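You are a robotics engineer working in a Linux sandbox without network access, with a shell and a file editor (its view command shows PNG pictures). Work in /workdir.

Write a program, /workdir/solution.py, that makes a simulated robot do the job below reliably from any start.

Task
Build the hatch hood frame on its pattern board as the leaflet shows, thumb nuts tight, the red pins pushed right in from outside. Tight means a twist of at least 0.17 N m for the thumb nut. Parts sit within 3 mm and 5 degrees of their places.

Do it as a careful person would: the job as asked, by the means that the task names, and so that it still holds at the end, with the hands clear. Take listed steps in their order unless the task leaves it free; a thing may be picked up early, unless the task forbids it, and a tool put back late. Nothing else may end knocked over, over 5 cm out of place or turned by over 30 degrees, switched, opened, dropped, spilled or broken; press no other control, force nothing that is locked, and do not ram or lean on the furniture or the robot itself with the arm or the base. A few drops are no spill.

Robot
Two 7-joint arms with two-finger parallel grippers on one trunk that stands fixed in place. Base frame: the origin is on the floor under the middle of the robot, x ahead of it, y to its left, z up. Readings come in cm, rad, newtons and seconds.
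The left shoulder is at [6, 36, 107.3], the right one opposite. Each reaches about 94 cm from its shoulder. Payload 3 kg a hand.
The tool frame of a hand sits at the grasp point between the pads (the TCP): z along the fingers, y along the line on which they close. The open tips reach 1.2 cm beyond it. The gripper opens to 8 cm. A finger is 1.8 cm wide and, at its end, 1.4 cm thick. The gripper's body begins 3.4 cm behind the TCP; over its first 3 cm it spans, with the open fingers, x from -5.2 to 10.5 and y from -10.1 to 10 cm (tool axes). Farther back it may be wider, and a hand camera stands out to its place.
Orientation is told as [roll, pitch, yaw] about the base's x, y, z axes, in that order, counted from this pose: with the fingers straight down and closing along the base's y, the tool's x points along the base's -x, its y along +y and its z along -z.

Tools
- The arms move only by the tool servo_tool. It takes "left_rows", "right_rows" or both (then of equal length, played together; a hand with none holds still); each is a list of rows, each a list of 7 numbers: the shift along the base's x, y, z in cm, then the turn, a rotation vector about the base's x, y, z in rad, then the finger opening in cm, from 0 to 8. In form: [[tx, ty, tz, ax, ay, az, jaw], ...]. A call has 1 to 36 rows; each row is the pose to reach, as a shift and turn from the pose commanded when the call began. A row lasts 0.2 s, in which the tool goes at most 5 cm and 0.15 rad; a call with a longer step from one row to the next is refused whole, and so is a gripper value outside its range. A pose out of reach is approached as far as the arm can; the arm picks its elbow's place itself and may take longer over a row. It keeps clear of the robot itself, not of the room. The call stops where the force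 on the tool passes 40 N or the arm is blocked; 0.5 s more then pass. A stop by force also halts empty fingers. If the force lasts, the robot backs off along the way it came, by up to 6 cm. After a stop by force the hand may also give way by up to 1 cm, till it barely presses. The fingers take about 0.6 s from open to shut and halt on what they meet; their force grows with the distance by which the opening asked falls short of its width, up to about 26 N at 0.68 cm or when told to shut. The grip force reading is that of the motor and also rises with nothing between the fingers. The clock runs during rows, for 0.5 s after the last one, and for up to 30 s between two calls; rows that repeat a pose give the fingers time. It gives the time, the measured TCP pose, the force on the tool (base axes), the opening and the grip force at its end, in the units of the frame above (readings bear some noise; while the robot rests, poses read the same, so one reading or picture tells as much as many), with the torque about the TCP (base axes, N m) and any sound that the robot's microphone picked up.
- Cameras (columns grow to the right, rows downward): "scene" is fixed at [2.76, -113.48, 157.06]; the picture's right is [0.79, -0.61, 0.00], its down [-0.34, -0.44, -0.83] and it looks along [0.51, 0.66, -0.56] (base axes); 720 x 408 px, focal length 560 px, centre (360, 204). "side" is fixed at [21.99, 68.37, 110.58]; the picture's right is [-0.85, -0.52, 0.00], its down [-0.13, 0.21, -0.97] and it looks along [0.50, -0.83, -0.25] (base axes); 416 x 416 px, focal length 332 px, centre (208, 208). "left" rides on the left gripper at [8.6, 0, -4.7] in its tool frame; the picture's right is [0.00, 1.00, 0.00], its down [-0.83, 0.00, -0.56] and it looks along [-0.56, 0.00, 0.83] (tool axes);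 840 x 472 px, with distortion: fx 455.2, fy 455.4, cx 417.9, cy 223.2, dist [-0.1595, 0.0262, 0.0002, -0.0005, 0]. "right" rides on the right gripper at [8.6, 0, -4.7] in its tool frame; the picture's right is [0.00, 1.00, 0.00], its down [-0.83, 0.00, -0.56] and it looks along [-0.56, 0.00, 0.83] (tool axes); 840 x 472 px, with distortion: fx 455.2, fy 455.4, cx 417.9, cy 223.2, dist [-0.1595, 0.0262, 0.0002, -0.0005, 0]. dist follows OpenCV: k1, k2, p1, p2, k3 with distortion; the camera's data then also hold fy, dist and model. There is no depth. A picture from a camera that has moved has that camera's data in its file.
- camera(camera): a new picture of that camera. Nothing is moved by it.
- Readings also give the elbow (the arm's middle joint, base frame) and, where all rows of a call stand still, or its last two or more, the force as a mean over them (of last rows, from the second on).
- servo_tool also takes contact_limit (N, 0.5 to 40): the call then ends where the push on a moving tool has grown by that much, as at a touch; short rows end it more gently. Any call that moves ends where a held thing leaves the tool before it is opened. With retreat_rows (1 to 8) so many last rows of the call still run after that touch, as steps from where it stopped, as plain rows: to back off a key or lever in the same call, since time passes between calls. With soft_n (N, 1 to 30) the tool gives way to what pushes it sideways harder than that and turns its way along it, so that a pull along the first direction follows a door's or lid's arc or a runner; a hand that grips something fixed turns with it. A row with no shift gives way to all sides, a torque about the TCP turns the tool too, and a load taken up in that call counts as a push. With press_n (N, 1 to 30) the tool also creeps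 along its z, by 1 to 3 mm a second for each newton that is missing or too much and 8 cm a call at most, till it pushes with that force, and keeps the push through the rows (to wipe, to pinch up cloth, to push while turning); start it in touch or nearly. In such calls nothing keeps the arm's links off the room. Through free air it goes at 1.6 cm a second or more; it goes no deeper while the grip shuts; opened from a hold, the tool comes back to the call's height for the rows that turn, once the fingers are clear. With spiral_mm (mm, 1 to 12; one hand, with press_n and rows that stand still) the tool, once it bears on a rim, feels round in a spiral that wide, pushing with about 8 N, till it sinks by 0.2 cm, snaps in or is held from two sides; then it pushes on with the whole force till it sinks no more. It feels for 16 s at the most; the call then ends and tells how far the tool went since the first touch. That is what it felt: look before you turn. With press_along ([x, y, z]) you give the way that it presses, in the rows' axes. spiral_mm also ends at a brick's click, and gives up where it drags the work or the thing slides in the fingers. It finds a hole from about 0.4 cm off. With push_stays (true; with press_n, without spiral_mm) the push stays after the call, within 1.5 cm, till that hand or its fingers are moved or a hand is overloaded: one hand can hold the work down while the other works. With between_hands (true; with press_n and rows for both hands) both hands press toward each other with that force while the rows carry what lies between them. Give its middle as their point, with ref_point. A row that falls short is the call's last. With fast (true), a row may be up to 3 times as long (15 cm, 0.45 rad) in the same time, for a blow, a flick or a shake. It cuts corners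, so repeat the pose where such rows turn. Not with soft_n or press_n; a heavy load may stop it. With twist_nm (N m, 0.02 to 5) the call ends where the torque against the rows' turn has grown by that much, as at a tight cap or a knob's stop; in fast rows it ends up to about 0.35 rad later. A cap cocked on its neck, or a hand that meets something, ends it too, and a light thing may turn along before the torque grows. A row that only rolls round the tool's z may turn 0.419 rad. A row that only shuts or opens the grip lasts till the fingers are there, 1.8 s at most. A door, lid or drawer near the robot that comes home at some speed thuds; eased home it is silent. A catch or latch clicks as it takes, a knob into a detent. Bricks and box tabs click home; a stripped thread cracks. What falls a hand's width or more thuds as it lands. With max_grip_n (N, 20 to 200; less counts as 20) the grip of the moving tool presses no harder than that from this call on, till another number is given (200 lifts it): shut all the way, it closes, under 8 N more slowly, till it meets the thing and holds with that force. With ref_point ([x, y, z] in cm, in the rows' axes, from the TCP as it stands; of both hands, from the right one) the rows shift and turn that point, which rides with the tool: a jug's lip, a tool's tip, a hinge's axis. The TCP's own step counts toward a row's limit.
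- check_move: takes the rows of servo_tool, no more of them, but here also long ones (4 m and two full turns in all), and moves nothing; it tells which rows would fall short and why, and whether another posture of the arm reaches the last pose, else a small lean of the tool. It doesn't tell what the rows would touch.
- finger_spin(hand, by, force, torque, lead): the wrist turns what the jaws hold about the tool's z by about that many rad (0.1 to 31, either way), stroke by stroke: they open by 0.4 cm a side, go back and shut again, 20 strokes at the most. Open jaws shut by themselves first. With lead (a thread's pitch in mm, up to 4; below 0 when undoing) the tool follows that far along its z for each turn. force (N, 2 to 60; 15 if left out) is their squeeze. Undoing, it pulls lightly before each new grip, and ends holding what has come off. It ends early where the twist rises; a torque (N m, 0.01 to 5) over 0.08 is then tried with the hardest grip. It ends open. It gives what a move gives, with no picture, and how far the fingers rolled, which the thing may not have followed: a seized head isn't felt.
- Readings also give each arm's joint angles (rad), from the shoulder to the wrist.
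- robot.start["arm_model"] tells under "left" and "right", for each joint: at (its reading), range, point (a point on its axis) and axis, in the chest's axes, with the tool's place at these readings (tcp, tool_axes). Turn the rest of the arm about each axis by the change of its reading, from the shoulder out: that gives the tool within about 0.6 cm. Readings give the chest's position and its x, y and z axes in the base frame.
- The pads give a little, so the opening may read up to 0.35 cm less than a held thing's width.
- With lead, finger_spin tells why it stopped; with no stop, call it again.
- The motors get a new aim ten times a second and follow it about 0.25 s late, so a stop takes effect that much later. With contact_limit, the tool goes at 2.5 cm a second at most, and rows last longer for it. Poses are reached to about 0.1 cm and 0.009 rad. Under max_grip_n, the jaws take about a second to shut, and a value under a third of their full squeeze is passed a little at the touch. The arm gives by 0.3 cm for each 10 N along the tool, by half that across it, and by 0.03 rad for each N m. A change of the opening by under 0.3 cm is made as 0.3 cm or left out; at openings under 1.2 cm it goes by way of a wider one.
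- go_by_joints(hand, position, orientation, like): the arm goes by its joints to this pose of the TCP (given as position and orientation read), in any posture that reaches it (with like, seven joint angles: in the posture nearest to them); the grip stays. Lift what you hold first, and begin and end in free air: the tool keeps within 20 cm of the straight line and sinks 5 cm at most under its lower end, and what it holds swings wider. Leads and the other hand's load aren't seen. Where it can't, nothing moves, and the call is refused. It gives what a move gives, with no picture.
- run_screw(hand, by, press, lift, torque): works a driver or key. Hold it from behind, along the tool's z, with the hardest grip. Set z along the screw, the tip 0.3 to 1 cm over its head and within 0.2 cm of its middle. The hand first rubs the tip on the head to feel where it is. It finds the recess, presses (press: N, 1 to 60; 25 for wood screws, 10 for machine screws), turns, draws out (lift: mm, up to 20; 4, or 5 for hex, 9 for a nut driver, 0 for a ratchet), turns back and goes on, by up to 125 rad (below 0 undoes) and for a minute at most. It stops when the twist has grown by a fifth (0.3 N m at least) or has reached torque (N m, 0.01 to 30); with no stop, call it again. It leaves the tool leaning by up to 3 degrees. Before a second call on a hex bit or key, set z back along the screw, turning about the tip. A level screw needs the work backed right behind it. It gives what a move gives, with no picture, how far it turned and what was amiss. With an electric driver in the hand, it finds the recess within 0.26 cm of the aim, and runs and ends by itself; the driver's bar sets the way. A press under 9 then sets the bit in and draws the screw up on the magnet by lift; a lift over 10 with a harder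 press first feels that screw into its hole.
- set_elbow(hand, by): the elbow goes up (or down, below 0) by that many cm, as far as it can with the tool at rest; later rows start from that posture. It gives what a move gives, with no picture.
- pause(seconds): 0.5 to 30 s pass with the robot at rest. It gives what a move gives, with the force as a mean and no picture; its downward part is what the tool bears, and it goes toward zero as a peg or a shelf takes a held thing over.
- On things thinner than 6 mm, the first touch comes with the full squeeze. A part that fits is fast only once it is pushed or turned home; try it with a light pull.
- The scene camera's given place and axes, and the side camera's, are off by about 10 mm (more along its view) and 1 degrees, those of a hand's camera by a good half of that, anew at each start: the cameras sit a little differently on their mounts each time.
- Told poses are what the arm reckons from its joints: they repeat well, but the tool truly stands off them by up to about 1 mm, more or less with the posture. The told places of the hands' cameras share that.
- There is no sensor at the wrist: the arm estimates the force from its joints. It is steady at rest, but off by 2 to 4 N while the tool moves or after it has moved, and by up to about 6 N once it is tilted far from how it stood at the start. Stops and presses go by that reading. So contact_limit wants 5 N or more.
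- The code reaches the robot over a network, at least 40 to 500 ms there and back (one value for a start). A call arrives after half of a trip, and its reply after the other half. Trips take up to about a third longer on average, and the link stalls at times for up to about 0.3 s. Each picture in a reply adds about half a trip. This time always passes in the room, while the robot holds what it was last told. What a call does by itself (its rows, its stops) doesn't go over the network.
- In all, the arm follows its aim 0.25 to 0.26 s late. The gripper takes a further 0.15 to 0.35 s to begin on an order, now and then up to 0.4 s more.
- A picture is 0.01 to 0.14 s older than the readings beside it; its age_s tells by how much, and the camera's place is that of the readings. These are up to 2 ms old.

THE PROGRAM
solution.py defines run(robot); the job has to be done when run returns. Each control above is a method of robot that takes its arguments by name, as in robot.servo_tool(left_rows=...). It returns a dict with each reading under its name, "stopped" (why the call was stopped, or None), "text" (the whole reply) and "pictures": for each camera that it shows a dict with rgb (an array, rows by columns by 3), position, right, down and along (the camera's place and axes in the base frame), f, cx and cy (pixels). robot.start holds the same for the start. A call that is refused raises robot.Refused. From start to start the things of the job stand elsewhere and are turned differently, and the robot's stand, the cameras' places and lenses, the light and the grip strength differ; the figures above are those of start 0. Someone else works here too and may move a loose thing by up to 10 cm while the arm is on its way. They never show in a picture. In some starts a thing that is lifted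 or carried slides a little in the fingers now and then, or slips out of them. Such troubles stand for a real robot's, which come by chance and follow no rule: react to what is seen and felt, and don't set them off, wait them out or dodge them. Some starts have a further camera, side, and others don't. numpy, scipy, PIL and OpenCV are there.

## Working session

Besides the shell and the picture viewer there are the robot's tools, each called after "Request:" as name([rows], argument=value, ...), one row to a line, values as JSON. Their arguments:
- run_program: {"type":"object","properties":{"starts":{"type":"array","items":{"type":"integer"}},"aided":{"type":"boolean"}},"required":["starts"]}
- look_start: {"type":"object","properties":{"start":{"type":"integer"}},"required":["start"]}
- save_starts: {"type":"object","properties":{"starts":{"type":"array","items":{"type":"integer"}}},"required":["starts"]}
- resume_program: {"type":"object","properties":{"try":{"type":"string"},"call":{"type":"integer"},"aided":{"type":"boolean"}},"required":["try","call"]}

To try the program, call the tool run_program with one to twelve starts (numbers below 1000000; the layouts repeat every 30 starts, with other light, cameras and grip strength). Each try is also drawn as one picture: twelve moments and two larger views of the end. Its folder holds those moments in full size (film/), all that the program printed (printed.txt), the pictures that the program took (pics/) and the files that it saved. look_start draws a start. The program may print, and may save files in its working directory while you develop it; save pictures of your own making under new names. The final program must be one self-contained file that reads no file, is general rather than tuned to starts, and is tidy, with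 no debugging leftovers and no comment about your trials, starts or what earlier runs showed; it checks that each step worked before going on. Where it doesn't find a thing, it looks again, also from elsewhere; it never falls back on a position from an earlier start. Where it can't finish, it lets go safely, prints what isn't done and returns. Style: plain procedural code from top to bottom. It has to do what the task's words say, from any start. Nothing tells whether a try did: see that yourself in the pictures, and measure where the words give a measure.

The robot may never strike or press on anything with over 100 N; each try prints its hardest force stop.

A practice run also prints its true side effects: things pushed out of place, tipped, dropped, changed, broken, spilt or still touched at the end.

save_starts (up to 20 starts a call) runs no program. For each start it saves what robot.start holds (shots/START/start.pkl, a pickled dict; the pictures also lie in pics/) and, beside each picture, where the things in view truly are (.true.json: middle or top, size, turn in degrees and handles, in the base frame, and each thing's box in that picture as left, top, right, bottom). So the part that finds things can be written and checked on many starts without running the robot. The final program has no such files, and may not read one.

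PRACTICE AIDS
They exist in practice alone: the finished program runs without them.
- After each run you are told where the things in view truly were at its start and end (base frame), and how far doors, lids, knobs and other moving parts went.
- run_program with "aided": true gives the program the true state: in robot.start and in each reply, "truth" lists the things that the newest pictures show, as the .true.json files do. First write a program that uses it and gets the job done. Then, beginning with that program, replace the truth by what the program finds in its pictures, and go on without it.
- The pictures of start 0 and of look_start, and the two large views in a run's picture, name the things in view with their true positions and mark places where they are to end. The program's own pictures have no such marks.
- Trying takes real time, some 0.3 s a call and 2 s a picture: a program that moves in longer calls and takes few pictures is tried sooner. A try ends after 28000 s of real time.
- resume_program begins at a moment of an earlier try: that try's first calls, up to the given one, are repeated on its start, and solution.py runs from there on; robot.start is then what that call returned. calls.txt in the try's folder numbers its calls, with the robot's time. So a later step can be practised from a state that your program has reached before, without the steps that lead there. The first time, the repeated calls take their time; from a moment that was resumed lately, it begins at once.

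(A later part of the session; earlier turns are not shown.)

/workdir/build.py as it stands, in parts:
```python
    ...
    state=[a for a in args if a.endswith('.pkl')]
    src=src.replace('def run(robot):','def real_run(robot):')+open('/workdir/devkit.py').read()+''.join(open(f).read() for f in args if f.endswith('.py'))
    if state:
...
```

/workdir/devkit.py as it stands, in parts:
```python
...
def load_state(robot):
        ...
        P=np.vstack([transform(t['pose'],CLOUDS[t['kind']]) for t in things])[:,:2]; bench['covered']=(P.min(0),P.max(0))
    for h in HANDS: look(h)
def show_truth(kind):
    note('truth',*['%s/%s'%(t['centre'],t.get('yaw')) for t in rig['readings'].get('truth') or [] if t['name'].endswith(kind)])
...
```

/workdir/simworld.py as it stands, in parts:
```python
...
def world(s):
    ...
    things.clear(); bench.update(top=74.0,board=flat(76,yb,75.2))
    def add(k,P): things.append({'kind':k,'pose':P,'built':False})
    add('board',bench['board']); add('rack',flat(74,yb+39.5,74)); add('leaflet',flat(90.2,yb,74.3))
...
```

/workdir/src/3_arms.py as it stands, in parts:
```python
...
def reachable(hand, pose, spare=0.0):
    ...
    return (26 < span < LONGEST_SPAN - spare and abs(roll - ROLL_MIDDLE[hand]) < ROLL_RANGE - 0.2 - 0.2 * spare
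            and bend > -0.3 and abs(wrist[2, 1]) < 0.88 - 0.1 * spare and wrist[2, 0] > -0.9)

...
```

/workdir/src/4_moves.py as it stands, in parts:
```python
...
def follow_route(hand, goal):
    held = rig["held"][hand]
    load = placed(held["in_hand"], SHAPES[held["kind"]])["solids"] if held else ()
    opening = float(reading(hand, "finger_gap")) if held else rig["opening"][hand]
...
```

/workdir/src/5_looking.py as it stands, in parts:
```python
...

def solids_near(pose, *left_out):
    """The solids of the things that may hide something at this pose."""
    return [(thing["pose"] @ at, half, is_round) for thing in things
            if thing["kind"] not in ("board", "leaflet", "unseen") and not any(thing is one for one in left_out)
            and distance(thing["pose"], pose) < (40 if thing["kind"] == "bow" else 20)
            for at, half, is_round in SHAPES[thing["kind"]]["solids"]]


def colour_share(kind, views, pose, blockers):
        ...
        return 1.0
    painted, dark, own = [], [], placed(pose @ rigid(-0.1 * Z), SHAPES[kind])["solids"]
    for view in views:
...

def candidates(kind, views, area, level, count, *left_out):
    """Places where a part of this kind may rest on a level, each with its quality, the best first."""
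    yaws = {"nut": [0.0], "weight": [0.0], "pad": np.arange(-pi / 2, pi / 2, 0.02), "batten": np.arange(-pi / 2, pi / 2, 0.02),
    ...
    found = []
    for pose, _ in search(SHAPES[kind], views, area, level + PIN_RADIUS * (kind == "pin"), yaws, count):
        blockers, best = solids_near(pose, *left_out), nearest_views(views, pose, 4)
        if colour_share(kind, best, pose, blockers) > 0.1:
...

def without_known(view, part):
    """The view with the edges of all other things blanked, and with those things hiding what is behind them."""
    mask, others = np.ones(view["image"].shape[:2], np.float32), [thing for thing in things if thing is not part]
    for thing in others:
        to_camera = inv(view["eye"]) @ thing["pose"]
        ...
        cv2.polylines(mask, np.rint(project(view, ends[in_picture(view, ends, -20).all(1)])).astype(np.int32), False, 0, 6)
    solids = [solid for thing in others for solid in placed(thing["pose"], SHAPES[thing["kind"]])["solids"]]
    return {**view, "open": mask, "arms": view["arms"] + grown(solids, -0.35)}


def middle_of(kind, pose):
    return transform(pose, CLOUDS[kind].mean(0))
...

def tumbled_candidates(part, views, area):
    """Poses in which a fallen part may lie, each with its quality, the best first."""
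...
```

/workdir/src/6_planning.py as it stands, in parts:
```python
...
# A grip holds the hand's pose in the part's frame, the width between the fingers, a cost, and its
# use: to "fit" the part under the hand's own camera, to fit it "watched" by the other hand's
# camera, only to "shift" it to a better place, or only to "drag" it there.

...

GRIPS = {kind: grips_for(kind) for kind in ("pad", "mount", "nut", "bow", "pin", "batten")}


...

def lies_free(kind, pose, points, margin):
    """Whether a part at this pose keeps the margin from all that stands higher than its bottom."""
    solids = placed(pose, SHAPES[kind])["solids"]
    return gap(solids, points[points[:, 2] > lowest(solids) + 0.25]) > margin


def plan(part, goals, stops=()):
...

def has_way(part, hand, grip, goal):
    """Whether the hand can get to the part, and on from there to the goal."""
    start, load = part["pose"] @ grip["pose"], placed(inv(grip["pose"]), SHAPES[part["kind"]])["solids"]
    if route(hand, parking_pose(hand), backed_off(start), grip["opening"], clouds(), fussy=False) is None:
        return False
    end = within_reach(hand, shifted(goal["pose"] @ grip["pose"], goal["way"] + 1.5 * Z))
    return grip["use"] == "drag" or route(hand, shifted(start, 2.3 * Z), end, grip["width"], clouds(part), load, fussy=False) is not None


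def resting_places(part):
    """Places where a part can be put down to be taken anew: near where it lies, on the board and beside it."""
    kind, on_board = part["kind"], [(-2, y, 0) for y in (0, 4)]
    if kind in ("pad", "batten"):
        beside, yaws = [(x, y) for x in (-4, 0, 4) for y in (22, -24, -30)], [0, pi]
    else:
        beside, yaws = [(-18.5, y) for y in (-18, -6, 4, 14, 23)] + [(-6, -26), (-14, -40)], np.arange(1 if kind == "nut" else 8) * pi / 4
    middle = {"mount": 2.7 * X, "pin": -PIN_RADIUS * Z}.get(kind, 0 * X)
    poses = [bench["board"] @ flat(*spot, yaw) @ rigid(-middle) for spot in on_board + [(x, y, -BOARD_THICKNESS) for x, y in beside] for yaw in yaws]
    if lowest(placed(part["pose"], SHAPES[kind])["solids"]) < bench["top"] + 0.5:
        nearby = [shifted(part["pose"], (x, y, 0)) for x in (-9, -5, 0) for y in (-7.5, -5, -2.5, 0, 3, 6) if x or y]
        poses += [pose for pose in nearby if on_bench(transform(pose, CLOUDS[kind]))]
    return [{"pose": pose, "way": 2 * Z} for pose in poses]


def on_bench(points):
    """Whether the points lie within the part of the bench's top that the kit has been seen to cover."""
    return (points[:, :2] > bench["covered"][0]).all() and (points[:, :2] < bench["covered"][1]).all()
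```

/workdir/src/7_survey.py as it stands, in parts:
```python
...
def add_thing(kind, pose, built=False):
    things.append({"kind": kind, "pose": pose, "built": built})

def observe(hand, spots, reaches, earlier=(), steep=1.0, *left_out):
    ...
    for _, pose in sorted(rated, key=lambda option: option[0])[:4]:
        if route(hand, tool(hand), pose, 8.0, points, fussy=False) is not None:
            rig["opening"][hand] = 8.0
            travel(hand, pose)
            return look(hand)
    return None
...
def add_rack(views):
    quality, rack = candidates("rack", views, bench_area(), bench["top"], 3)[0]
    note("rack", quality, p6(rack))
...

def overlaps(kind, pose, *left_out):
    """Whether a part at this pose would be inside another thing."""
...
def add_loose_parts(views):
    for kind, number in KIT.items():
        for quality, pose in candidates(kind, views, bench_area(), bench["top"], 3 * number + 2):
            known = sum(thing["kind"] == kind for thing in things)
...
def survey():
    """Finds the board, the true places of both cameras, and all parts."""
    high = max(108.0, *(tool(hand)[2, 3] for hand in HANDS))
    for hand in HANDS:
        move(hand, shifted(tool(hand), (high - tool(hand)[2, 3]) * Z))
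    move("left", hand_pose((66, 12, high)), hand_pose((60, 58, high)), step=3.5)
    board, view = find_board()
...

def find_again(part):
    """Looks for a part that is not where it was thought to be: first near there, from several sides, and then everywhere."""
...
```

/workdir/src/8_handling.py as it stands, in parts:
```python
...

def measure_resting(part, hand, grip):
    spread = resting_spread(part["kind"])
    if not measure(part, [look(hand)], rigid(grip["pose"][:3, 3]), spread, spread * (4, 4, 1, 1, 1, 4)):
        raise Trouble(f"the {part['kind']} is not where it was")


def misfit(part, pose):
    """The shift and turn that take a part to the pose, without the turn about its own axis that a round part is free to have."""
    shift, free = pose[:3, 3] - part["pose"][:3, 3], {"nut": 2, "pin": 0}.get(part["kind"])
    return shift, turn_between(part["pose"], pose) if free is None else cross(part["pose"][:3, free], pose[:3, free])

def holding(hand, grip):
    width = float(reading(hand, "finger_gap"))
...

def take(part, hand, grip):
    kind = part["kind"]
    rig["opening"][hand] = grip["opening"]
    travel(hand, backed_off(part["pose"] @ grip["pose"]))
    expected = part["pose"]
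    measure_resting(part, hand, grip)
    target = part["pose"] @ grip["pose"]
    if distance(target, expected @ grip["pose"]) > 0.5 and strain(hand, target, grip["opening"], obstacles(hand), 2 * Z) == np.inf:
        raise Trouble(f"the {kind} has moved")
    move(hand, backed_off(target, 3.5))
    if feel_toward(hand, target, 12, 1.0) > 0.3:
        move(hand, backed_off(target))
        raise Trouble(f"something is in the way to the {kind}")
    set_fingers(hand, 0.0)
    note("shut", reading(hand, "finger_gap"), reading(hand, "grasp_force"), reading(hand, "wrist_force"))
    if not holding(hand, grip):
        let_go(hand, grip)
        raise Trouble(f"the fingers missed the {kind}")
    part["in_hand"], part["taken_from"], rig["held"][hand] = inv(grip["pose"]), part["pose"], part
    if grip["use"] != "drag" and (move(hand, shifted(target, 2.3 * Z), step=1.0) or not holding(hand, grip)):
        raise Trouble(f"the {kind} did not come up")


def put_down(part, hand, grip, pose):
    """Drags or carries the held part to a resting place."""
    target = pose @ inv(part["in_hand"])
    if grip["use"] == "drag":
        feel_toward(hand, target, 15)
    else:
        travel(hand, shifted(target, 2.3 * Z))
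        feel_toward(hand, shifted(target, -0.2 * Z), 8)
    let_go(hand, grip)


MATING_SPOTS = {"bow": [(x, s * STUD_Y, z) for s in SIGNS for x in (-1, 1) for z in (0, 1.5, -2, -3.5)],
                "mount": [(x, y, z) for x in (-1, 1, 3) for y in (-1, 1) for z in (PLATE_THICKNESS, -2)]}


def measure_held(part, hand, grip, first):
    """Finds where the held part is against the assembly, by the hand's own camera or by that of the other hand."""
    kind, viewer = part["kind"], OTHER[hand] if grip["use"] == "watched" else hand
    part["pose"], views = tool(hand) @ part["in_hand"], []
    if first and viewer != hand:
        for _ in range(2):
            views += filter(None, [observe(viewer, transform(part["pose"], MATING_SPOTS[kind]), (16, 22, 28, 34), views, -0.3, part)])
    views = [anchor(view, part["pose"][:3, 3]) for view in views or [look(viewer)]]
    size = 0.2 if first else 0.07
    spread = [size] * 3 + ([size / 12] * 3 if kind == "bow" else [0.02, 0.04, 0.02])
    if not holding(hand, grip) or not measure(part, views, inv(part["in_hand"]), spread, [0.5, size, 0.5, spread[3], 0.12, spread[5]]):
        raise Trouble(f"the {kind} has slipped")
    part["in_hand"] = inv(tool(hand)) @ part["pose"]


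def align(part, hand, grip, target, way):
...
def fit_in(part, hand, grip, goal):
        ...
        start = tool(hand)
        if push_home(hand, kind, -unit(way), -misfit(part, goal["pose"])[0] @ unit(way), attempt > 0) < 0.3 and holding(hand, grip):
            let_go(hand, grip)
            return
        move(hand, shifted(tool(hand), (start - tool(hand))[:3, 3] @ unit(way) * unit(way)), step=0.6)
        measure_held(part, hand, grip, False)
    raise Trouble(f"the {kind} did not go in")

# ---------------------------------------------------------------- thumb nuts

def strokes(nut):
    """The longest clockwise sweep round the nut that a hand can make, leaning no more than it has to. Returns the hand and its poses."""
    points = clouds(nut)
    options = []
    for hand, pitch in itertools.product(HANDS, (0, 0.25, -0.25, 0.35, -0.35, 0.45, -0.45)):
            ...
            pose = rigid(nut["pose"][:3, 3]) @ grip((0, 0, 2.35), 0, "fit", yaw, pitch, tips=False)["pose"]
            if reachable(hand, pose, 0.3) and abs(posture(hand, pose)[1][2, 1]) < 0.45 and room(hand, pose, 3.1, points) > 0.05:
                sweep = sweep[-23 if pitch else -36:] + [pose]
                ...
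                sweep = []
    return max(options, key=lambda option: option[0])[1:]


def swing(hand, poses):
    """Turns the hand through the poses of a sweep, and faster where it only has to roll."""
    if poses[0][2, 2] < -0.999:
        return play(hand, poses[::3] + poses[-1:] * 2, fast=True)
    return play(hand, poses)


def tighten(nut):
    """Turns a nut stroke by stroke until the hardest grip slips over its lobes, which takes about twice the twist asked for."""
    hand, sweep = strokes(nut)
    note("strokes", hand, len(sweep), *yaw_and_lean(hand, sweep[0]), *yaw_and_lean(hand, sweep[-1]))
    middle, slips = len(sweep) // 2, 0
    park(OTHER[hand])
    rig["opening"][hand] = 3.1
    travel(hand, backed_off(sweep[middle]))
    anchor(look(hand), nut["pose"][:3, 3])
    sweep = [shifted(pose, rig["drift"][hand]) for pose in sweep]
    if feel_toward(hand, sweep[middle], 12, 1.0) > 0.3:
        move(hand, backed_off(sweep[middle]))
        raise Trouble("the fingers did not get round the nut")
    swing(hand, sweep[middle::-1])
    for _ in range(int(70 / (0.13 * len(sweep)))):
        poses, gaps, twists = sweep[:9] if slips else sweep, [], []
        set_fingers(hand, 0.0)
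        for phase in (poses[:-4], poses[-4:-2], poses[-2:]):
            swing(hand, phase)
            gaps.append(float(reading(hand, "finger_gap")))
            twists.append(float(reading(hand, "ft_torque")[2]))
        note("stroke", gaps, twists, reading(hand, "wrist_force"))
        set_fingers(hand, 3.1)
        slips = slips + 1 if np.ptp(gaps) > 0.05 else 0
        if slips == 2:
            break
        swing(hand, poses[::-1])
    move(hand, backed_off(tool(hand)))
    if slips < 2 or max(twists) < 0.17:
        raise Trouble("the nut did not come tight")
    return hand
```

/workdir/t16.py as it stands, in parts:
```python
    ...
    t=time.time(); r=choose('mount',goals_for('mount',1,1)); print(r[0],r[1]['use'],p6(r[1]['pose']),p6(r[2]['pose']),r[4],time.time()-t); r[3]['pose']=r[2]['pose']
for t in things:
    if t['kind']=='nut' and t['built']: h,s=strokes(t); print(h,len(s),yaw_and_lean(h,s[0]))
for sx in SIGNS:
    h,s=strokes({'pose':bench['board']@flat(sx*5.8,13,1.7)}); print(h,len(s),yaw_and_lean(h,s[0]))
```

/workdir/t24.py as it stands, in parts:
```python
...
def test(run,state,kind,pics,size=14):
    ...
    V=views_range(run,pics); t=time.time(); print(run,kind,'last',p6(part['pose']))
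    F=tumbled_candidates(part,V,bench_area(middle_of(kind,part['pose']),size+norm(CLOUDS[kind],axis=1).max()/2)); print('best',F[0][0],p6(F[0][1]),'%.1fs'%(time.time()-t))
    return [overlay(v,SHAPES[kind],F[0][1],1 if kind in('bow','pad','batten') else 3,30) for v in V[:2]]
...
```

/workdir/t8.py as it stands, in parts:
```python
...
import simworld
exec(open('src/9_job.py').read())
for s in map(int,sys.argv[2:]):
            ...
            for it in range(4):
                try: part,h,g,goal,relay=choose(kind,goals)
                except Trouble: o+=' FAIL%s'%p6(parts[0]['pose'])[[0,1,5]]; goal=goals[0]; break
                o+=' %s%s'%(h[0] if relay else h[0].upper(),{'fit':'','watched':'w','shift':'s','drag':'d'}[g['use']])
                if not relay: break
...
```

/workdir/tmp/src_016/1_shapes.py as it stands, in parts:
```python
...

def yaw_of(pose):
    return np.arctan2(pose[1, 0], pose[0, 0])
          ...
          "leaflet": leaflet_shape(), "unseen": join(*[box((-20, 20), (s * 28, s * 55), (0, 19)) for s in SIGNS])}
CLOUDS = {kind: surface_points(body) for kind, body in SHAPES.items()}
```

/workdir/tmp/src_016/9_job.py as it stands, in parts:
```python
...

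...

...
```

```bash
cd /workdir && rm -rf tmp/src_017 && cp -r src tmp/src_017 && cat > tmp/e1.py <<'E'
from ed import *
# ---- shapes
sub('src/1_shapes.py','''def yaw_of(pose):''','''def tilt_of(pose):
    return np.arccos(np.clip(pose[2, 2], -1, 1))


def yaw_of(pose):''')
sub('src/1_shapes.py','''CLOUDS = {kind: surface_points(body) for kind, body in SHAPES.items()}
''','''CLOUDS = {kind: surface_points(body) for kind, body in SHAPES.items()}
MIDDLES = {kind: cloud.mean(0) for kind, cloud in CLOUDS.items()}
RADII = {kind: norm(cloud - MIDDLES[kind], axis=1).max() for kind, cloud in CLOUDS.items()}


def solids_of(kind, pose):
    return [(pose @ at, half, is_round) for at, half, is_round in SHAPES[kind]["solids"]]


def middle_of(kind, pose):
    return transform(pose, MIDDLES[kind])
''')
# ---- arms
sub('src/3_arms.py','''and bend > -0.3 and abs(wrist[2, 1]) < 0.88 - 0.1 * spare and wrist[2, 0] > -0.9)''','''and bend > -0.3 and abs(wrist[2, 1]) < 0.88 - 0.1 * spare and wrist[2, 0] > -0.9 and pose[2, 2] < -0.35)''')
sub('src/4_moves.py','''placed(held["in_hand"], SHAPES[held["kind"]])["solids"] if held''','''solids_of(held["kind"], held["in_hand"]) if held''')
# ---- looking
f='src/5_looking.py'
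fn(f,'solids_near','''
def solids_near(pose, *left_out):
    """The solids of the things that may hide something at this pose."""
    return [solid for thing in things
            if thing["kind"] not in ("board", "leaflet", "unseen") and not any(thing is one for one in left_out)
            and distance(thing["pose"], pose) < (40 if thing["kind"] == "bow" else 20)
            for solid in solids_of(thing["kind"], thing["pose"])]
''')
sub(f,'placed(pose @ rigid(-0.1 * Z), SHAPES[kind])["solids"]','solids_of(kind, pose @ rigid(-0.1 * Z))')
fn(f,'rested','''
def floor_under(point):
    """The height of the board, the rack or else the bench under a point."""
    for thing in things:
        at, half, _ = solids_of(thing["kind"], thing["pose"])[0]
        if thing["kind"] in ("board", "rack") and (np.abs(transform(inv(at), point)) < half)[:2].all():
            return at[2, 3] + half[2]
    return bench["top"]


def rested(kind, pose):
    """The pose, set exactly on the floor under it if it is nearly there."""
    bottom = min(transform(pose, CLOUDS[kind]), key=lambda point: point[2])
    drop = floor_under(bottom) - bottom[2] + 0.02 * (kind == "pin")
    return shifted(pose, drop * Z) if abs(drop) < 0.35 else pose
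''')
sub(f,'def candidates(kind, views, area, level, count, *left_out):\n    """Places where a part of this kind may rest on a level, each with its quality, the best first."""',
      'def candidates(kind, views, count):\n    """Places where a thing of this kind may stand on the bench, each with its quality, the best first."""')
sub(f,'search(SHAPES[kind], views, area, level + PIN_RADIUS','search(SHAPES[kind], views, bench_area(), bench["top"] + PIN_RADIUS')
sub(f,'solids_near(pose, *left_out), nearest_views','solids_near(pose), nearest_views')
sub(f,'''    solids = [solid for thing in others for solid in placed(thing["pose"], SHAPES[thing["kind"]])["solids"]]
    return {**view, "open": mask, "arms": view["arms"] + grown(solids, -0.35)}''','''    return {**view, "open": mask, "arms": view["arms"] + grown(solids_besides(part), -0.35)}''')
sub(f,'''    mask, others = np.ones(view["image"].shape[:2], np.float32), [thing for thing in things if thing is not part]
    for thing in others:''','''    mask = np.ones(view["image"].shape[:2], np.float32)
    for thing in (thing for thing in things if thing is not part):''')
sub(f,'def without_known(','''def solids_besides(part):
    return [solid for thing in things if thing is not part for solid in solids_of(thing["kind"], thing["pose"])]


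def without_known(''')
fn(f,'middle_of','''
def can_rest(part, pose):
    """Whether a part at this pose would touch something and be inside nothing."""
    points = transform(pose, CLOUDS[part["kind"]])
    return -0.45 < min(gap(solids_besides(part), points), points[:, 2].min() - bench["top"]) < 0.5


def tidied(kind, pose):
    """The pose with a round part's y axis level, and without a tilt that is too slight to be real."""
    if kind == "pin":
        level = unit(cross(Z, pose[:3, 0]))
        pose = frame(pose[:3, 3], cross(pose[:3, 0], level), level)
    if tilt_of(pose) < 0.3 / RADII[kind]:
        pose = flat(*middle_of(kind, pose), yaw_of(pose)) @ rigid(-MIDDLES[kind])
    elif kind == "nut":
        pose = frame(pose[:3, 3], pose[:3, 2], cross(Z, pose[:3, 2]))
    return rested(kind, pose)
''')
fn(f,'tumbled_candidates','''
def fallen_candidates(part, views, area, lies):
    """Poses in which a part may have come to rest with one of these tilts, each with its rank and quality."""
    kind, top = part["kind"], bench["top"]
    levels = [(top, top + 4.2)] + [(top + 18, top + 21)] * (kind == "batten")
    peaks = [peak for level in levels
             for peak in search_tilted(SHAPES[kind], views, area, level, lies, TUMBLES[kind][1], 4.5 if kind == "bow" else 7)]
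    spread, tried, found = np.repeat([1, 1 / RADII[kind]], 3), [], []
    for _, pose in sorted(peaks, key=lambda peak: -peak[0])[:120]:
        points, middle = transform(pose, CLOUDS[kind][::25]), middle_of(kind, pose)
        if len(found) < 10 and all(norm((points - other).mean(0)) > 0.7 or abs(points - other)[:, 2].max() > 0.7 for other in tried):
            tried.append(points)
            best = nearest_views(views, rigid(middle), 4)
            if colour_share(kind, best, pose, []) > 0.1:
                for size in (0.25, 0.08):
                    pose, quality, seen = fit_pose(SHAPES[kind], best, pose, size * spread, (), level_axes(pose, middle))
                quality *= colour_share(kind, best, pose, []) * min(1, seen / 100) * can_rest(part, pose)
                note("  cand", quality, seen, colour_share(kind, best, pose, []), can_rest(part, pose), p6(pose))
                found.append(((quality - 0.6 * LEAST_QUALITY[kind]) * np.sqrt(seen), quality, pose))
    return found


def likeliest_pose(part, views, area):
    """How a part most likely lies in this area, and the quality of that. Tilts are tried unless it clearly lies flat."""
    views = [without_known(view, part) for view in views]
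    found = fallen_candidates(part, views, area, [np.eye(4)])
    if all(quality < 0.55 for _, quality, _ in found):
        found += fallen_candidates(part, views, area, TUMBLES[part["kind"]][0])
    return max(found, key=lambda entry: entry[0], default=(0, 0, None))[1:]
''')
# ---- planning
f='src/6_planning.py'
sub(f,'''"watched" by the other hand's
# camera, only to "shift" it to a better place, or only to "drag" it there.''','''"watched" by the other hand's
# camera, only to "shift" it to a better place, only to "drag" it there, or to "right" it after a fall.''')
sub(f,'''GRIPS = {kind: grips_for(kind) for kind in ("pad", "mount", "nut", "bow", "pin", "batten")}
''','''# Where a part can be pinched from any side: the point, the line on which the fingers close, and the width.
PINCHES = {"pad": [((x, 0, 0.6), Y, 3.6) for x in (0, 4, -4, 10.5, -10.5)],
           "batten": [((x, 0, 0.5), line, width) for x in (0, 4, -4, 8, -8) for line, width in ((Y, 2.0), (Z, 1.05))],
           "mount": [((FORK_OFFSET, 0, 2.2), X, 2.72), ((FORK_OFFSET, 0, 2.0), Y, 2 * FORK_HALF_WIDTH),
                     *[((x, 0, 0.25), Y, 2.8) for x in (-0.4, 2.5, FORK_OFFSET)]],
           "nut": [((0, 0, 1.4), line, 2.35) for line in (X, Y, X + Y, X - Y)],
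           "pin": [((-1.75, 0, 0), Y, 2 * PIN_RADIUS)],
           "bow": [((0, s * STUD_Y, 8.3), Y, 2.18) for s in SIGNS] + [((0, y, BOW_HEIGHT), X, 2.18) for y in (2.75, -2.75)]}


def righting_grips(kind):
    return [{"pose": frame(point, s * line) @ rigid(turn=pi / 2 * X) @ rigid(turn=angle * Y) @ rigid(-back * Z), "width": width,
             "opening": width + 1.2, "use": "right", "cost": 2 * back + 0.1 * norm(point - MIDDLES[kind])}
            for point, line, width in PINCHES[kind] for s in SIGNS for angle in np.arange(0, 2 * pi, 0.1) for back in (0, 0.5, 0.9)]


GRIPS = {kind: grips_for(kind) for kind in PINCHES}
''')
fn(f,'lies_free','''
def lies_free(kind, pose, points, margin):
    """Whether a part at this pose keeps the margin from all that stands higher than its bottom."""
    solids = solids_of(kind, pose)
    return gap(solids, points[points[:, 2] > lowest(solids) + 0.25]) > margin
''')
fn(f,'plan','''
def plan(part, goals, uses, stops=()):
    """The possible moves of a part: to one of the goals, or with stops to one from which a goal can be reached.

    A goal or stop holds a pose and the way from there to where the part is free. A move holds
    the cost, the part, the hand, the grip and the goal or stop. Uses tells which grips may fit the part.
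    """
    kind, grips, points = part["kind"], GRIPS[part["kind"]], clouds(part)
    pairs = list(itertools.product(HANDS, range(len(grips))))
    fitting = [pair for pair in pairs if grips[pair[1]]["use"] in uses]
    if not stops:
        taking = usable_grips(kind, part, fitting, points)
        return [(taking[hand, k] + cost, part, hand, grips[k], goal)
                for goal in goals for (hand, k), cost in usable_grips(kind, goal, taking, points).items()]
    ending, moves = {}, []
    for goal in goals:
        for pair, cost in usable_grips(kind, goal, fitting, points).items():
            ending[pair] = min(cost, ending.get(pair, np.inf))
    taking = usable_grips(kind, part, pairs, points) if ending else {}
    lifting = sorted((pair for pair in pairs if grips[pair[1]]["use"] != "drag"), key=lambda pair: grips[pair[1]]["cost"])
    for stop in stops if taking else ():
        if lies_free(kind, stop["pose"], points, 0.8):
            slides = (abs(stop["pose"][2, 3] - part["pose"][2, 3]) < 0.5 and norm(turn_between(part["pose"], stop["pose"])) < 0.5
                      and all(lies_free(kind, between_poses(part["pose"], stop["pose"], t), points, 0.3) for t in (0.3, 0.5, 0.7)))
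            movers = [pair for pair in sorted(taking, key=taking.get) if slides or grips[pair[1]]["use"] != "drag"]
            arriving = first_usable(kind, stop, movers, points)
            leaving = first_usable(kind, stop, sorted(ending, key=ending.get) if arriving else [], points)
            if arriving and not leaving and not any(pair in taking for pair in lifting):
                leaving = first_usable(kind, stop, lifting, points)
            onward = min([cost + ending.get(pair, 20) for pair, cost in leaving.items()], default=np.inf)
            moves += [(2 + taking[hand, k] + cost + onward, part, hand, grips[k], stop)
                      for (hand, k), cost in arriving.items() if leaving]
    return moves


def releases(part, grip):
    """Tilts that are nearer to upright than the part's, each with its cost and with how far the part falls when let go so."""
    kind, up, line = part["kind"], part["pose"][2, :3], grip["pose"][:3, 1]
    ups = [Z] + [transform(rigid(turn=angle * axis), up) for axis in (unit(cross(up, Z)), line, -line)
                 for angle in np.arange(0.6, 2.0, 0.1) if kind != "bow"]
    for new_up in ups:
        tilt = rigid(turn=unit(cross(new_up, Z)) * np.arccos(min(new_up[2], 1)))
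        if tilt_of(tilt) < max(0.01, tilt_of(part["pose"]) - 0.6) and (tilt @ grip["pose"])[2, 2] < -0.35:
            solids = robot_solids("right", tilt @ grip["pose"], grip["opening"])
            fall = max(0.0, lowest(solids_of(kind, tilt)) - min(lowest(solids[:6]) - 0.1, lowest(solids[6:-4]) - 0.45))
            if fall <= (0 if kind == "bow" else 2.5):
                yield 4 * tilt_of(tilt) + 2 * fall, tilt, fall


def plan_righting(part):
    """Moves that set a fallen part down upright, or as nearly so as the hand can."""
    kind, points, options, moves = part["kind"], clouds(part), [], []
    here = np.vstack([points, transform(part["pose"], CLOUDS[kind])])
    for grip in righting_grips(kind):
        costs = {hand: grip["cost"] + strain(hand, part["pose"] @ grip["pose"], grip["opening"], here, part["way"]) for hand in HANDS}
        if min(costs.values()) < np.inf:
            options += [(costs[hand] + cost, hand, grip, tilt, fall) for cost, tilt, fall in releases(part, grip)
                        for hand in HANDS if costs[hand] < np.inf]
    places = [stop["pose"] for stop in resting_places(part) if lies_free(kind, stop["pose"], points, 1.2)]
    for cost, hand, grip, tilt, fall in sorted(options, key=lambda option: option[0])[:150]:
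        for place in places if len(moves) < 60 else ():
            pose = place @ rigid(MIDDLES[kind]) @ tilt @ rigid(-MIDDLES[kind])
            pose = shifted(pose, (lowest(solids_of(kind, place)) + fall - lowest(solids_of(kind, pose))) * Z)
            there = strain(hand, pose @ grip["pose"], grip["opening"], points, 2 * Z) + 0.02 * distance(pose, part["pose"])
            moves += [(cost + there, part, hand, grip, {"pose": pose, "way": 2 * Z})] * bool(there < np.inf)
    return moves
''')
fn(f,'has_way','''
def has_way(part, hand, grip, goal):
    """Whether the hand can get to the part, and on from there to the goal."""
    start, load = part["pose"] @ grip["pose"], solids_of(part["kind"], inv(grip["pose"]))
    if route(hand, parking_pose(hand), backed_off(start), grip["opening"], clouds(), fussy=False) is None:
        return False
    start, end = shifted(start, part["way"]), within_reach(hand, shifted(goal["pose"] @ grip["pose"], goal["way"] + 1.5 * Z))
    return grip["use"] == "drag" or route(hand, start, end, grip["width"], clouds(part), load, fussy=False) is not None
''')
fn(f,'resting_places','''
def resting_places(part):
    """Places where a part can be put down to be taken anew: near where it lies, on the board and beside it."""
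    kind, board = part["kind"], bench["board"]
    on_board, yaws = [(-2, y) for y in (0, 4)], np.arange(8) * pi / 4
    beside = [(-18.5, y) for y in (-18, -6, 4, 14, 23)] + [(-6, -26), (-14, -40)]
    if kind in ("pad", "batten"):
        beside, yaws = [(x, y) for x in (-4, 0, 4) for y in (22, -24, -30)], [0, pi]
    if kind == "bow":
        on_board, beside = [(0, 0)], beside + [(x, y) for x in (-8, -2) for y in (21, 25, 29, -21)]
    centred = rigid({"mount": -2.7 * X, "pin": PIN_RADIUS * Z}.get(kind, 0 * X))
    poses = [board @ flat(*spot, z, yaw) @ centred for spots, z in ((on_board, 0), (beside, -BOARD_THICKNESS))
             for spot in spots for yaw in yaws]
    if tilt_of(part["pose"]) < 0.01 and lowest(solids_of(kind, part["pose"])) < bench["top"] + 0.5:
        nearby = [shifted(part["pose"], (x, y, 0)) for x in (-9, -5, 0) for y in (-7.5, -5, -2.5, 0, 3, 6) if x or y]
        poses += [pose for pose in nearby if on_bench(transform(pose, CLOUDS[kind]))]
    if kind == "bow":
        poses = [pose for pose in poses if stands_on_both_feet(pose)]
    return [{"pose": pose, "way": 2 * Z} for pose in poses]


def stands_on_both_feet(bow):
    feet = transform(bow, [(1.5 * sx, sy * (STUD_Y + 1), 0) for sx, sy in CORNERS])
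    return on_bench(feet) and all(abs(floor_under(foot) - foot[2]) < 0.2 for foot in feet)
''')
# ---- survey
f='src/7_survey.py'
sub(f,'''things.append({"kind": kind, "pose": pose, "built": built})''','''things.append({"kind": kind, "pose": pose, "built": built, "way": (3.3 if kind in ("pad", "bow") else 2.3) * Z})''')
sub(f,'''        if route(hand, tool(hand), pose, 8.0, points, fussy=False) is not None:
            rig["opening"][hand] = 8.0
            travel(hand, pose)
''','''        if route(hand, tool(hand), pose, rig["opening"][hand], points, fussy=False) is not None:
            travel(hand, pose)
            if rig["opening"][hand] < 8:
                set_fingers(hand, 8.0)
''')
sub(f,'candidates("rack", views, bench_area(), bench["top"], 3)[0]','candidates("rack", views, 3)[0]')
sub(f,'candidates(kind, views, bench_area(), bench["top"], 3 * number + 2)','candidates(kind, views, 3 * number + 2)')
fn(f,'overlaps','''
def overlaps(kind, pose):
    """Whether a part at this pose would be inside a known thing."""
    return any(gap(solids_of(kind, pose), transform(thing["pose"], CLOUDS[thing["kind"]])) < -0.25
               or thing["kind"] == kind and distance(thing["pose"], pose) < 1 for thing in things)
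''')
fn(f,'find_again','''
def views_round(spots, reaches, earlier, part):
    """Two new views of the spots from different sides, by the nearer hand if it can take them."""
    views, nearer = [], nearer_hand(np.mean(spots, 0))
    for hand in (nearer, OTHER[nearer]):
        if not views:
            park(OTHER[hand])
            for _ in range(2):
                views += filter(None, [observe(hand, spots, reaches, earlier + views, 0.6, part)])
    return views


def find_again(part):
    """Looks for a part that is not where it was thought to be: first near there, and then ever farther off.

    What is found has to bear a closer look. Returns the hand that took that look.
    """
    kind, radius, views = part["kind"], RADII[part["kind"]], []
    spot = middle_of(kind, part["pose"]) * (1, 1, 0) + bench["top"] * Z
    for size in (12, 22, 99):
        square = [spot + 0.4 * (size + radius) * np.array([sx, sy, 0]) for sx, sy in CORNERS]
        views += views_round(square, (25, 31, 37, 42), views, part) if size < 99 else look_over_bench()
        quality, pose = likeliest_pose(part, views, bench_area(spot, size + radius))
        if quality > 0.7 * LEAST_QUALITY[kind]:
            part["pose"] = pose
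            spots = transform(pose, CLOUDS[kind][np.linspace(0, len(CLOUDS[kind]) - 1, 12).astype(int)])
            close = views_round(spots, 15 + radius + np.array([0, 5, 10, 16]), [], part)
            views += close
            quality, pose = likeliest_pose(part, views, bench_area(middle_of(kind, pose), radius + 3))
            note("found", kind, quality, p6(pose if quality else np.eye(4)))
            if close and quality > LEAST_QUALITY[kind]:
                part["pose"] = tidied(kind, pose)
                return close[-1]["hand"]
            part["pose"] = rigid(spot)
    raise Trouble(f"a {kind} was lost")
''')
E
python tmp/e1.py; python - <<'E'
import re
s=open('/workdir/src/8_handling.py').read()
print(s.count('placed('))
E
```

```text
1
```

```bash
cd /workdir && cat > tmp/e2.py <<'E'
from ed import *
sub('src/5_looking.py','''    if kind == "pin":
        level =''','''    if kind == "pin" and abs(pose[2, 0]) < 0.95:
        level =''')
sub('src/5_looking.py','elif kind == "nut":','elif kind == "nut" and tilt_of(pose) < 2.8:')
f='src/8_handling.py'
fn(f,'measure_resting','''
def measure_resting(part, hand, grip):
    """Measures a loose part from the hand that is about to take it, or has just let it go."""
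    kind, pose = part["kind"], part["pose"]
    spread = resting_spread(kind) if tilt_of(pose) < 0.01 else np.array([0.2, 0.2, 0.1, *[0.1 / RADII[kind]] * 3])
    if not measure(part, [look(hand)], level_axes(pose, (pose @ grip["pose"])[:3, 3]), spread, spread * (4, 4, 1, 1, 1, 4)):
        raise Trouble(f"the {kind} is not where it was")
    part["pose"] = rested(kind, part["pose"])
''')
sub(f,'def holding(','''def sits_at(part, pose, slack=1.0):
    shift, turn = misfit(part, pose)
    return np.abs(shift).max() < 0.25 * slack and norm(turn) < 0.07 * slack


def holding(''')
fn(f,'take','''
def take(part, hand, grip):
    """Grips a part where it is seen to be, and lifts it unless it is to be dragged."""
    kind, expected = part["kind"], part["pose"] @ grip["pose"]
    rig["opening"][hand] = grip["opening"]
    travel(hand, backed_off(expected))
    measure_resting(part, hand, grip)
    target = part["pose"] @ grip["pose"]
    if distance(target, expected) > 0.5 and strain(hand, target, grip["opening"], obstacles(hand), part["way"]) == np.inf:
        raise Trouble(f"the {kind} has moved")
    move(hand, backed_off(target, 3.5))
    if feel_toward(hand, target, 12, 1.0) > 0.3:
        move(hand, backed_off(target))
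        raise Trouble(f"something is in the way to the {kind}")
    set_fingers(hand, 0.0, max_grip_n=200)
    note("shut", reading(hand, "finger_gap"), reading(hand, "grasp_force"), reading(hand, "wrist_force"))
    if not holding(hand, grip):
        let_go(hand, grip)
        raise Trouble(f"the fingers missed the {kind}")
    way, rig["held"][hand] = part["way"], part
    part.update(in_hand=inv(grip["pose"]), grip=grip, taken_from=part["pose"], way=max(way[2], 2.3) * Z)
    if grip["use"] != "drag" and (move(hand, shifted(target, way), step=1.0) or not holding(hand, grip)):
        raise Trouble(f"the {kind} did not come up")
''')
fn(f,'put_down','''
def put_down(part, hand, grip, pose):
    """Drags or carries the held part to a resting place. If it has turned in the fingers, being set down may turn it back."""
    kind, target = part["kind"], pose @ inv(part["in_hand"])
    if grip["use"] == "drag":
        feel_toward(hand, target, 15)
    else:
        if not reachable(hand, target) or room(hand, target, grip["opening"], clouds(part)) < -0.1:
            target = pose @ grip["pose"]
        sag = max(0.0, lowest(solids_of(kind, pose)) - lowest(solids_of(kind, target @ part["in_hand"])))
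        travel(hand, shifted(target, part["way"] + sag * Z))
        feel_toward(hand, shifted(target, -0.2 * Z), 8)
    let_go(hand, grip)


def empty(hand):
    """Puts back what a hand still holds after a mishap, or failing that lowers it till it touches and lets go."""
    part = rig["held"][hand]
    if part and holding(hand, part["grip"]) and part["grip"]["use"] != "drag":
        try:
            park(OTHER[hand])
            put_down(part, hand, part["grip"], part["taken_from"])
        except Trouble as trouble:
            print(f"The {part['kind']} can't be put back: {trouble}.")
    if rig["held"][hand]:
        if reading(hand, "finger_gap") > 0.3:
            height = lowest(solids_of(part["kind"], tool(hand) @ part["in_hand"])) - bench["top"]
            feel_toward(hand, shifted(tool(hand), -height * Z), 8, 1.0)
        let_go(hand, part["grip"])
''')
fn(f,'measure_held','''
def sees_held(part, hand, grip, afresh):
    """Finds where the held part is against the assembly, by the hand's own camera or by that of the other hand."""
    kind, viewer = part["kind"], OTHER[hand] if grip["use"] == "watched" else hand
    part["pose"], views = tool(hand) @ part["in_hand"], []
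    for _ in range(2 if afresh and viewer != hand else 0):
        spots = transform(part["pose"], MATING_SPOTS[kind])
        views += filter(None, [observe(viewer, spots, (16, 22, 28, 34), views, -0.3, part)])
    views = [anchor(view, part["pose"][:3, 3]) for view in views or [look(viewer)]]
    size = 0.2 if afresh else 0.07
    spread = [size] * 3 + ([size / 12] * 3 if kind == "bow" else [0.02, 0.04, 0.02])
    wide_spread = [0.5, size, 0.5, spread[3], 0.12, spread[5]]
    seen = holding(hand, grip) and measure(part, views, inv(part["in_hand"]), spread, wide_spread)
    part["in_hand"] = inv(tool(hand)) @ part["pose"]
    return seen


def measure_held(part, hand, grip, afresh):
    if not sees_held(part, hand, grip, afresh) and not sees_held(part, hand, grip, True):
        raise Trouble(f"the {part['kind']} has slipped")
''')
sub(f,'''        if push_home(hand, kind, -unit(way), -misfit(part, goal["pose"])[0] @ unit(way), attempt > 0) < 0.3 and holding(hand, grip):
            let_go(hand, grip)
            return
        move(hand, shifted(tool(hand), (start - tool(hand))[:3, 3] @ unit(way) * unit(way)), step=0.6)
        measure_held(part, hand, grip, False)''','''        left = push_home(hand, kind, -unit(way), -misfit(part, goal["pose"])[0] @ unit(way), attempt > 0)
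        if not holding(hand, grip):
            raise Trouble(f"the {kind} has slipped")
        if left < 0.3 and (not sees_held(part, hand, grip, False) or sits_at(part, goal["pose"], 2 if kind in ("nut", "pin") else 1.2)):
            note("seated", *misfit(part, goal["pose"]))
            let_go(hand, grip)
            return
        note("not seated", left, *misfit(part, goal["pose"]))
        move(hand, shifted(tool(hand), (start - tool(hand))[:3, 3] @ unit(way) * unit(way)), step=0.6)
        measure_held(part, hand, grip, True)''')
sub(f,'''    return max(options, key=lambda option: option[0])[1:]''','''    _, hand, sweep = max(options, key=lambda option: option[0], default=(0, None, []))
    if len(sweep) < 6:
        raise Trouble("there is no room to turn the nut")
    return hand, sweep''')
fn(f,'swing','''
def swing(hand, poses):
    """Turns the hand round a nut through the poses, and faster where it only has to roll."""
    upright = poses[0][2, 2] < -0.999
    if play(hand, poses[::3] + poses[-1:] * 2, fast=True) if upright else play(hand, poses):
        set_fingers(hand, NUT_OPENING)
        move(hand, backed_off(tool(hand)))
        raise Trouble("the hand was stopped while it turned the nut")


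def stroke(hand, poses):
    """Grips the nut, turns it and lets go. Returns whether its lobes forced the fingers apart, and the twists felt."""
    gaps, twists = [set_fingers(hand, 0.0, max_grip_n=30)], []
    for phase in (poses[:-4], poses[-4:-2], poses[-2:]):
        swing(hand, phase)
        gaps.append(float(reading(hand, "finger_gap")))
        twists.append(float(reading(hand, "ft_torque")[2]))
    note("stroke", gaps, twists, reading(hand, "wrist_force"), reading(hand, "grasp_force"))
    set_fingers(hand, NUT_OPENING)
    return any(later > earlier + 0.05 for earlier, later in itertools.combinations(gaps, 2)), twists
''')
fn(f,'tighten','''
def tighten(nut):
    """Turns a nut till the grip slips over its lobes, which takes about twice the twist asked for. Returns the hand.

    The twist is checked against what the arm felt while the nut ran free.
    """
    hand, sweep = strokes(nut)
    note("strokes", hand, len(sweep), *yaw_and_lean(hand, sweep[0]), *yaw_and_lean(hand, sweep[-1]))
    middle, slips, free, hardest = len(sweep) // 2, 0, [0.0], -np.inf
    park(OTHER[hand])
    rig["opening"][hand] = NUT_OPENING
    travel(hand, backed_off(sweep[middle]))
    anchor(look(hand), nut["pose"][:3, 3])
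    sweep = [shifted(pose, rig["drift"][hand]) for pose in sweep]
    if feel_toward(hand, sweep[middle], 12, 1.0) > 0.3:
        move(hand, backed_off(sweep[middle]))
        raise Trouble("the fingers did not get round the nut")
    poses = sweep[:middle + 1]
    for _ in range(int(60 / (0.13 * len(sweep))) + 6):
        swing(hand, poses[::-1])
        poses = sweep[:8] if slips else sweep
        slipped, twists = stroke(hand, poses)
        slips += slipped
        if slips:
            hardest = max(hardest, *twists)
        else:
            free += twists
        if slips >= 2 and hardest - np.median(free) >= TIGHT:
            move(hand, backed_off(tool(hand)))
            return hand
    move(hand, backed_off(tool(hand)))
    raise Trouble("the nut did not come tight")
''')
sub(f,'room(hand, pose, 3.1, points)','room(hand, pose, NUT_OPENING, points)')
sub(f,'''thumb nuts

def strokes''','''thumb nuts

TIGHT, NUT_OPENING = 0.17, 3.1


def strokes''')
f='src/9_job.py'
fn(f,'choose','''
def choose(parts, goals, failed):
    """The best next move: straight to a goal, else to a resting place, else to right a fallen part.

    Fitting under the hand's own camera comes first. A grip like one that has failed counts for less.
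    """
    def cost_of(option):
        cost, _, hand, grip, _ = option
        alike = sum(hand == other and norm(turn_between(grip["pose"], pose)) < 0.25 for other, pose in failed)
        return cost + 0.4 * alike ** 2 if alike < 3 else np.inf

    for uses, relay in [*itertools.product((["fit"], ["fit", "watched"]), (False, True)), ([], True)]:
        if uses:
            moves = [option for part in parts for option in plan(part, goals, uses, resting_places(part) if relay else ())]
        else:
            moves = [option for part in parts if tilt_of(part["pose"]) > 0.01 for option in plan_righting(part)]
        for option in sorted(moves, key=cost_of)[:25]:
            if cost_of(option) < np.inf and has_way(*option[1:]):
                return option[1:]
    return None
''')
fn(f,'check_built','''
def check_built(part, viewer, pose):
    """Measures a part that has been let go, and counts it as built if it sits at the pose."""
    kind, about, views = part["kind"], pose[:3, 3], [look(viewer)]
    if kind == "bow":
        park(OTHER[viewer])
        spots = transform(pose, [(0, s * 9, z) for s in SIGNS for z in (3, 16)])
        views += filter(None, [observe(viewer, spots, (25, 31, 37), views, 0.3, part)])
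    if kind in ("nut", "pin"):
        part["pose"] = shifted(part["pose"], about - part["pose"][:3, 3])
    spread = np.array([0.1, 0.1, 0.05, 0.005, 0.005, 0.02])
    seen = measure(part, [anchor(view, about) for view in views], np.eye(4), spread, spread * (4, 4, 10, 6, 6, 3))
    note("built", kind, seen, *misfit(part, pose))
    show_truth(kind)
    if not seen or not sits_at(part, pose):
        raise Trouble(f"the {kind} does not sit right")
    if kind in ("pad", "mount"):
        offset = inv(pose) @ part["pose"]
        part["pose"] = pose @ flat(*offset[:2, 3], 0, yaw_of(offset))
    elif kind != "bow":
        part["pose"] = pose
    part["built"] = True
''')
fn(f,'release','''
def finish(part, viewer, goal):
    """Tightens a part that has been put in if it is a nut, and checks it."""
    pose = goal["pose"]
    if part["kind"] == "nut":
        pose = part["pose"] = shifted(pose, -0.8 * Z)
        viewer = tighten(part)
    check_built(part, viewer, pose)


def carry_out(part, hand, grip, goal, final):
    """Takes a part to its goal, or to a stop on the way there."""
    park(OTHER[hand])
    take(part, hand, grip)
    if final:
        fit_in(part, hand, grip, goal)
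        finish(part, OTHER[hand] if part["kind"] == "bow" else hand, goal)
    else:
        put_down(part, hand, grip, goal["pose"])
        if grip["use"] == "right":
            find_again(part)
        else:
            measure_resting(part, hand, grip)


def recover(part, goal, may_stay):
    """After a mishap, frees the hands and finds the part. If it is at the goal after all, it is finished there."""
    for hand in HANDS:
        empty(hand)
    viewer = find_again(part)
    shift, turn = misfit(part, goal["pose"]) if goal else (9 * X, 9 * X)
    way = unit(goal["way"]) if goal else Z
    if norm(cross(shift, way)) < 0.45 and norm(turn) < 0.2 and -2.2 < shift @ way < 1.2:
        if part["kind"] == "nut" or may_stay and abs(shift @ way) < 0.35:
            finish(part, viewer, goal)
        elif part["kind"] == "pin":
            part.update(pose=shifted(goal["pose"], -(shift @ way) * way), way=goal["way"])
''')
fn(f,'build','''
def build(kind, sx, sy):
    """Fills one place of the frame. A part that has been handled is kept to, as it may lie in the way."""
    loose = [thing for thing in things if thing["kind"] == kind and not thing["built"]]
    goals, failed, part, goal, mishaps = goals_for(kind, sx, sy), [], None, None, 0
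    for _ in range(16):
        try:
            if mishaps:
                recover(part, goal, mishaps == 1)
                mishaps = 0
            else:
                choice = part and choose([part], goals, failed) or choose(loose, goals, failed)
                if choice is None:
                    break
                part, hand, grip, target = choice
                goal = target if any(target is one for one in goals) else None
                note("=====plan", kind, sx, sy, hand, grip["use"], p6(grip["pose"]), "from", p6(part["pose"]), "to", p6(target["pose"]), goal is None)
                carry_out(part, hand, grip, target, goal is not None)
        except Trouble as trouble:
            print(f"Trying again, as {trouble}.")
            note("TROUBLE", trouble)
            show_truth(kind)
            save_state("t%d" % rig["readings"]["time_s"])
            failed += [] if mishaps else [(hand, grip["pose"])]
            mishaps += 1
        if part["built"]:
            return
        if mishaps > 3:
            break
    raise Trouble(f"no way was found to fit a {kind}")


def withdraw():
    """Sets down what is held and takes the hands clear."""
    for action, hand in itertools.product((empty, park), HANDS):
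        try:
            action(hand)
        except Trouble as trouble:
            print(f"The {hand} hand stays where it is, as {trouble}.")
''')
s=open('/workdir/'+f).read(); s=s[:s.index('def run(robot):')]+'''def run(robot):
    rig.update(robot=robot, readings=dict(robot.start), view={}, opening=dict.fromkeys(HANDS, 8.0),
               held=dict.fromkeys(HANDS), camera_error=dict.fromkeys(HANDS, np.eye(4)),
               drift=dict.fromkeys(HANDS, np.zeros(3)), camera_offsets={hand: [] for hand in HANDS})
    rig["pose"] = {hand: read_pose(hand) for hand in HANDS}
    things.clear()
    done = 0
    try:
        survey()
        save_state("s0")
        for step in STEPS:
            build(*step)
            done += 1
            save_state("s%d" % done)
        print("The frame is built.")
    except Exception as error:
        note("CRASH", __import__("traceback").format_exc())
        save_state("crash")
        left = [kind for kind, _, _ in STEPS[done:]]
        print(f"Stopped, as {error}. Not fitted:", ", ".join(f"{left.count(kind)} x {kind}" for kind in dict.fromkeys(left)))
    if things:
        withdraw()
'''
open('/workdir/'+f,'w').write(s)
sub('src/7_survey.py','''    high = max(108.0, *(tool(hand)[2, 3] for hand in HANDS))
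    for hand in HANDS:
''','''    high = max(108.0, *(tool(hand)[2, 3] for hand in HANDS))
    for hand in HANDS:
        look(hand)
''')
for g in ('devkit.py','lib.py'):
    pass
sub('devkit.py',"    for h in HANDS: look(h)\n","""    for t in things:
        t.setdefault('way',(3.3 if t['kind'] in('pad','bow') else 2.3)*Z)
        if not t['built'] and t['kind'] in GRIPS: t['pose']=rested(t['kind'],t['pose'])
    for h in HANDS: look(h)
""")
sub('lib.py',"    blank={","""    for t in things:
        t.setdefault('way',(3.3 if t['kind'] in('pad','bow') else 2.3)*Z)
        if not t['built'] and t['kind'] in GRIPS: t['pose']=rested(t['kind'],t['pose'])
    blank={""")
sub('simworld.py',"things.append({'kind':k,'pose':P,'built':False})","add_thing(k,P)")
sub('t8.py',"""                try: part,h,g,goal,relay=choose(kind,goals)
                except Trouble: o+=' FAIL%s'%p6(parts[0]['pose'])[[0,1,5]]; goal=goals[0]; break
""","""                ch=it and choose([part],goals,[]) or choose(parts,goals,[])
                if not ch: o+=' FAIL%s'%p6(parts[0]['pose'])[[0,1,5]]; goal=goals[0]; break
                part,h,g,goal=ch; relay=not any(goal is x for x in goals)
""")
sub('t24.py',"""    F=tumbled_candidates(part,V,bench_area(middle_of(kind,part['pose']),size+norm(CLOUDS[kind],axis=1).max()/2)); print""","""    F=[likeliest_pose(part,V,bench_area(middle_of(kind,part['pose']),size+RADII[kind]))]; print(p6(tidied(kind,F[0][1]))); print""")
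E
python tmp/e2.py; export OMP_NUM_THREADS=1 OPENBLAS_NUM_THREADS=1; python build.py exp/go.py runs/015_start4/s14.pkl; (python t8.py all 0 4 > tmp/t8.txt 2>&1 &) ; python t24.py | grep -v ' cand 0.[01]' ; sleep 60; cat tmp/t8.txt
```

```text
resume at call (857,)
2008 lines
015_start5 nut last [ 80.098 -22.339  80.1     0.      0.001   0.   ]
  cand 0.276 384 0.938 True [ 75.76  -17.369  77.32   -3.098  -0.095  -0.144]
  cand 0.271 380 1.0 True [ 76.106 -17.034  77.569  -2.977   0.143   2.346]
[ 75.76  -17.369  77.103  -3.098  -0.095  -0.144]
best 0.27607947421471707 [ 75.76  -17.369  77.32   -3.098  -0.095  -0.144] 4.2s
016_start1 mount last [ 69.918 -23.617  76.713  -0.015  -0.002  -3.109]
  cand 0.418 1390 1.0 True [ 70.482 -23.591  78.323  -0.007   0.291  -3.101]
  cand 0.42 1399 1.0 True [ 70.482 -23.596  78.337  -0.002   0.297  -3.101]
  cand 0.42 1400 1.0 True [ 70.482 -23.596  78.338  -0.001   0.298  -3.101]
  cand 0.42 1394 1.0 True [ 70.482 -23.597  78.336  -0.005   0.296  -3.102]
[ 70.482 -23.596  78.338  -0.001   0.298  -3.101]
best 0.4199065366220983 [ 70.482 -23.596  78.338  -0.001   0.298  -3.101] 9.9s
016_start12 bow last [73.93  32.05  77.15  -0.002  0.     1.571]
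  cand 0.425 440 1.0 True [72.594 31.973 76.1   -0.15  -0.006 -1.574]
  cand 0.355 461 1.0 True [75.352 32.229 76.176  0.159  0.018 -1.573]
  cand 0.331 414 1.0 True [72.549 31.534 76.166  0.173  0.018  1.591]
[72.594 31.973 76.1   -0.15  -0.006 -1.574]
best 0.4251465892534263 [72.594 31.973 76.1   -0.15  -0.006 -1.574] 8.4s
0  | pad R ld R | mount Rw R rs R rd R | nut R R R R | bow Rw Lw | pin rs L R rs R rs R | batten R R R 38s
```

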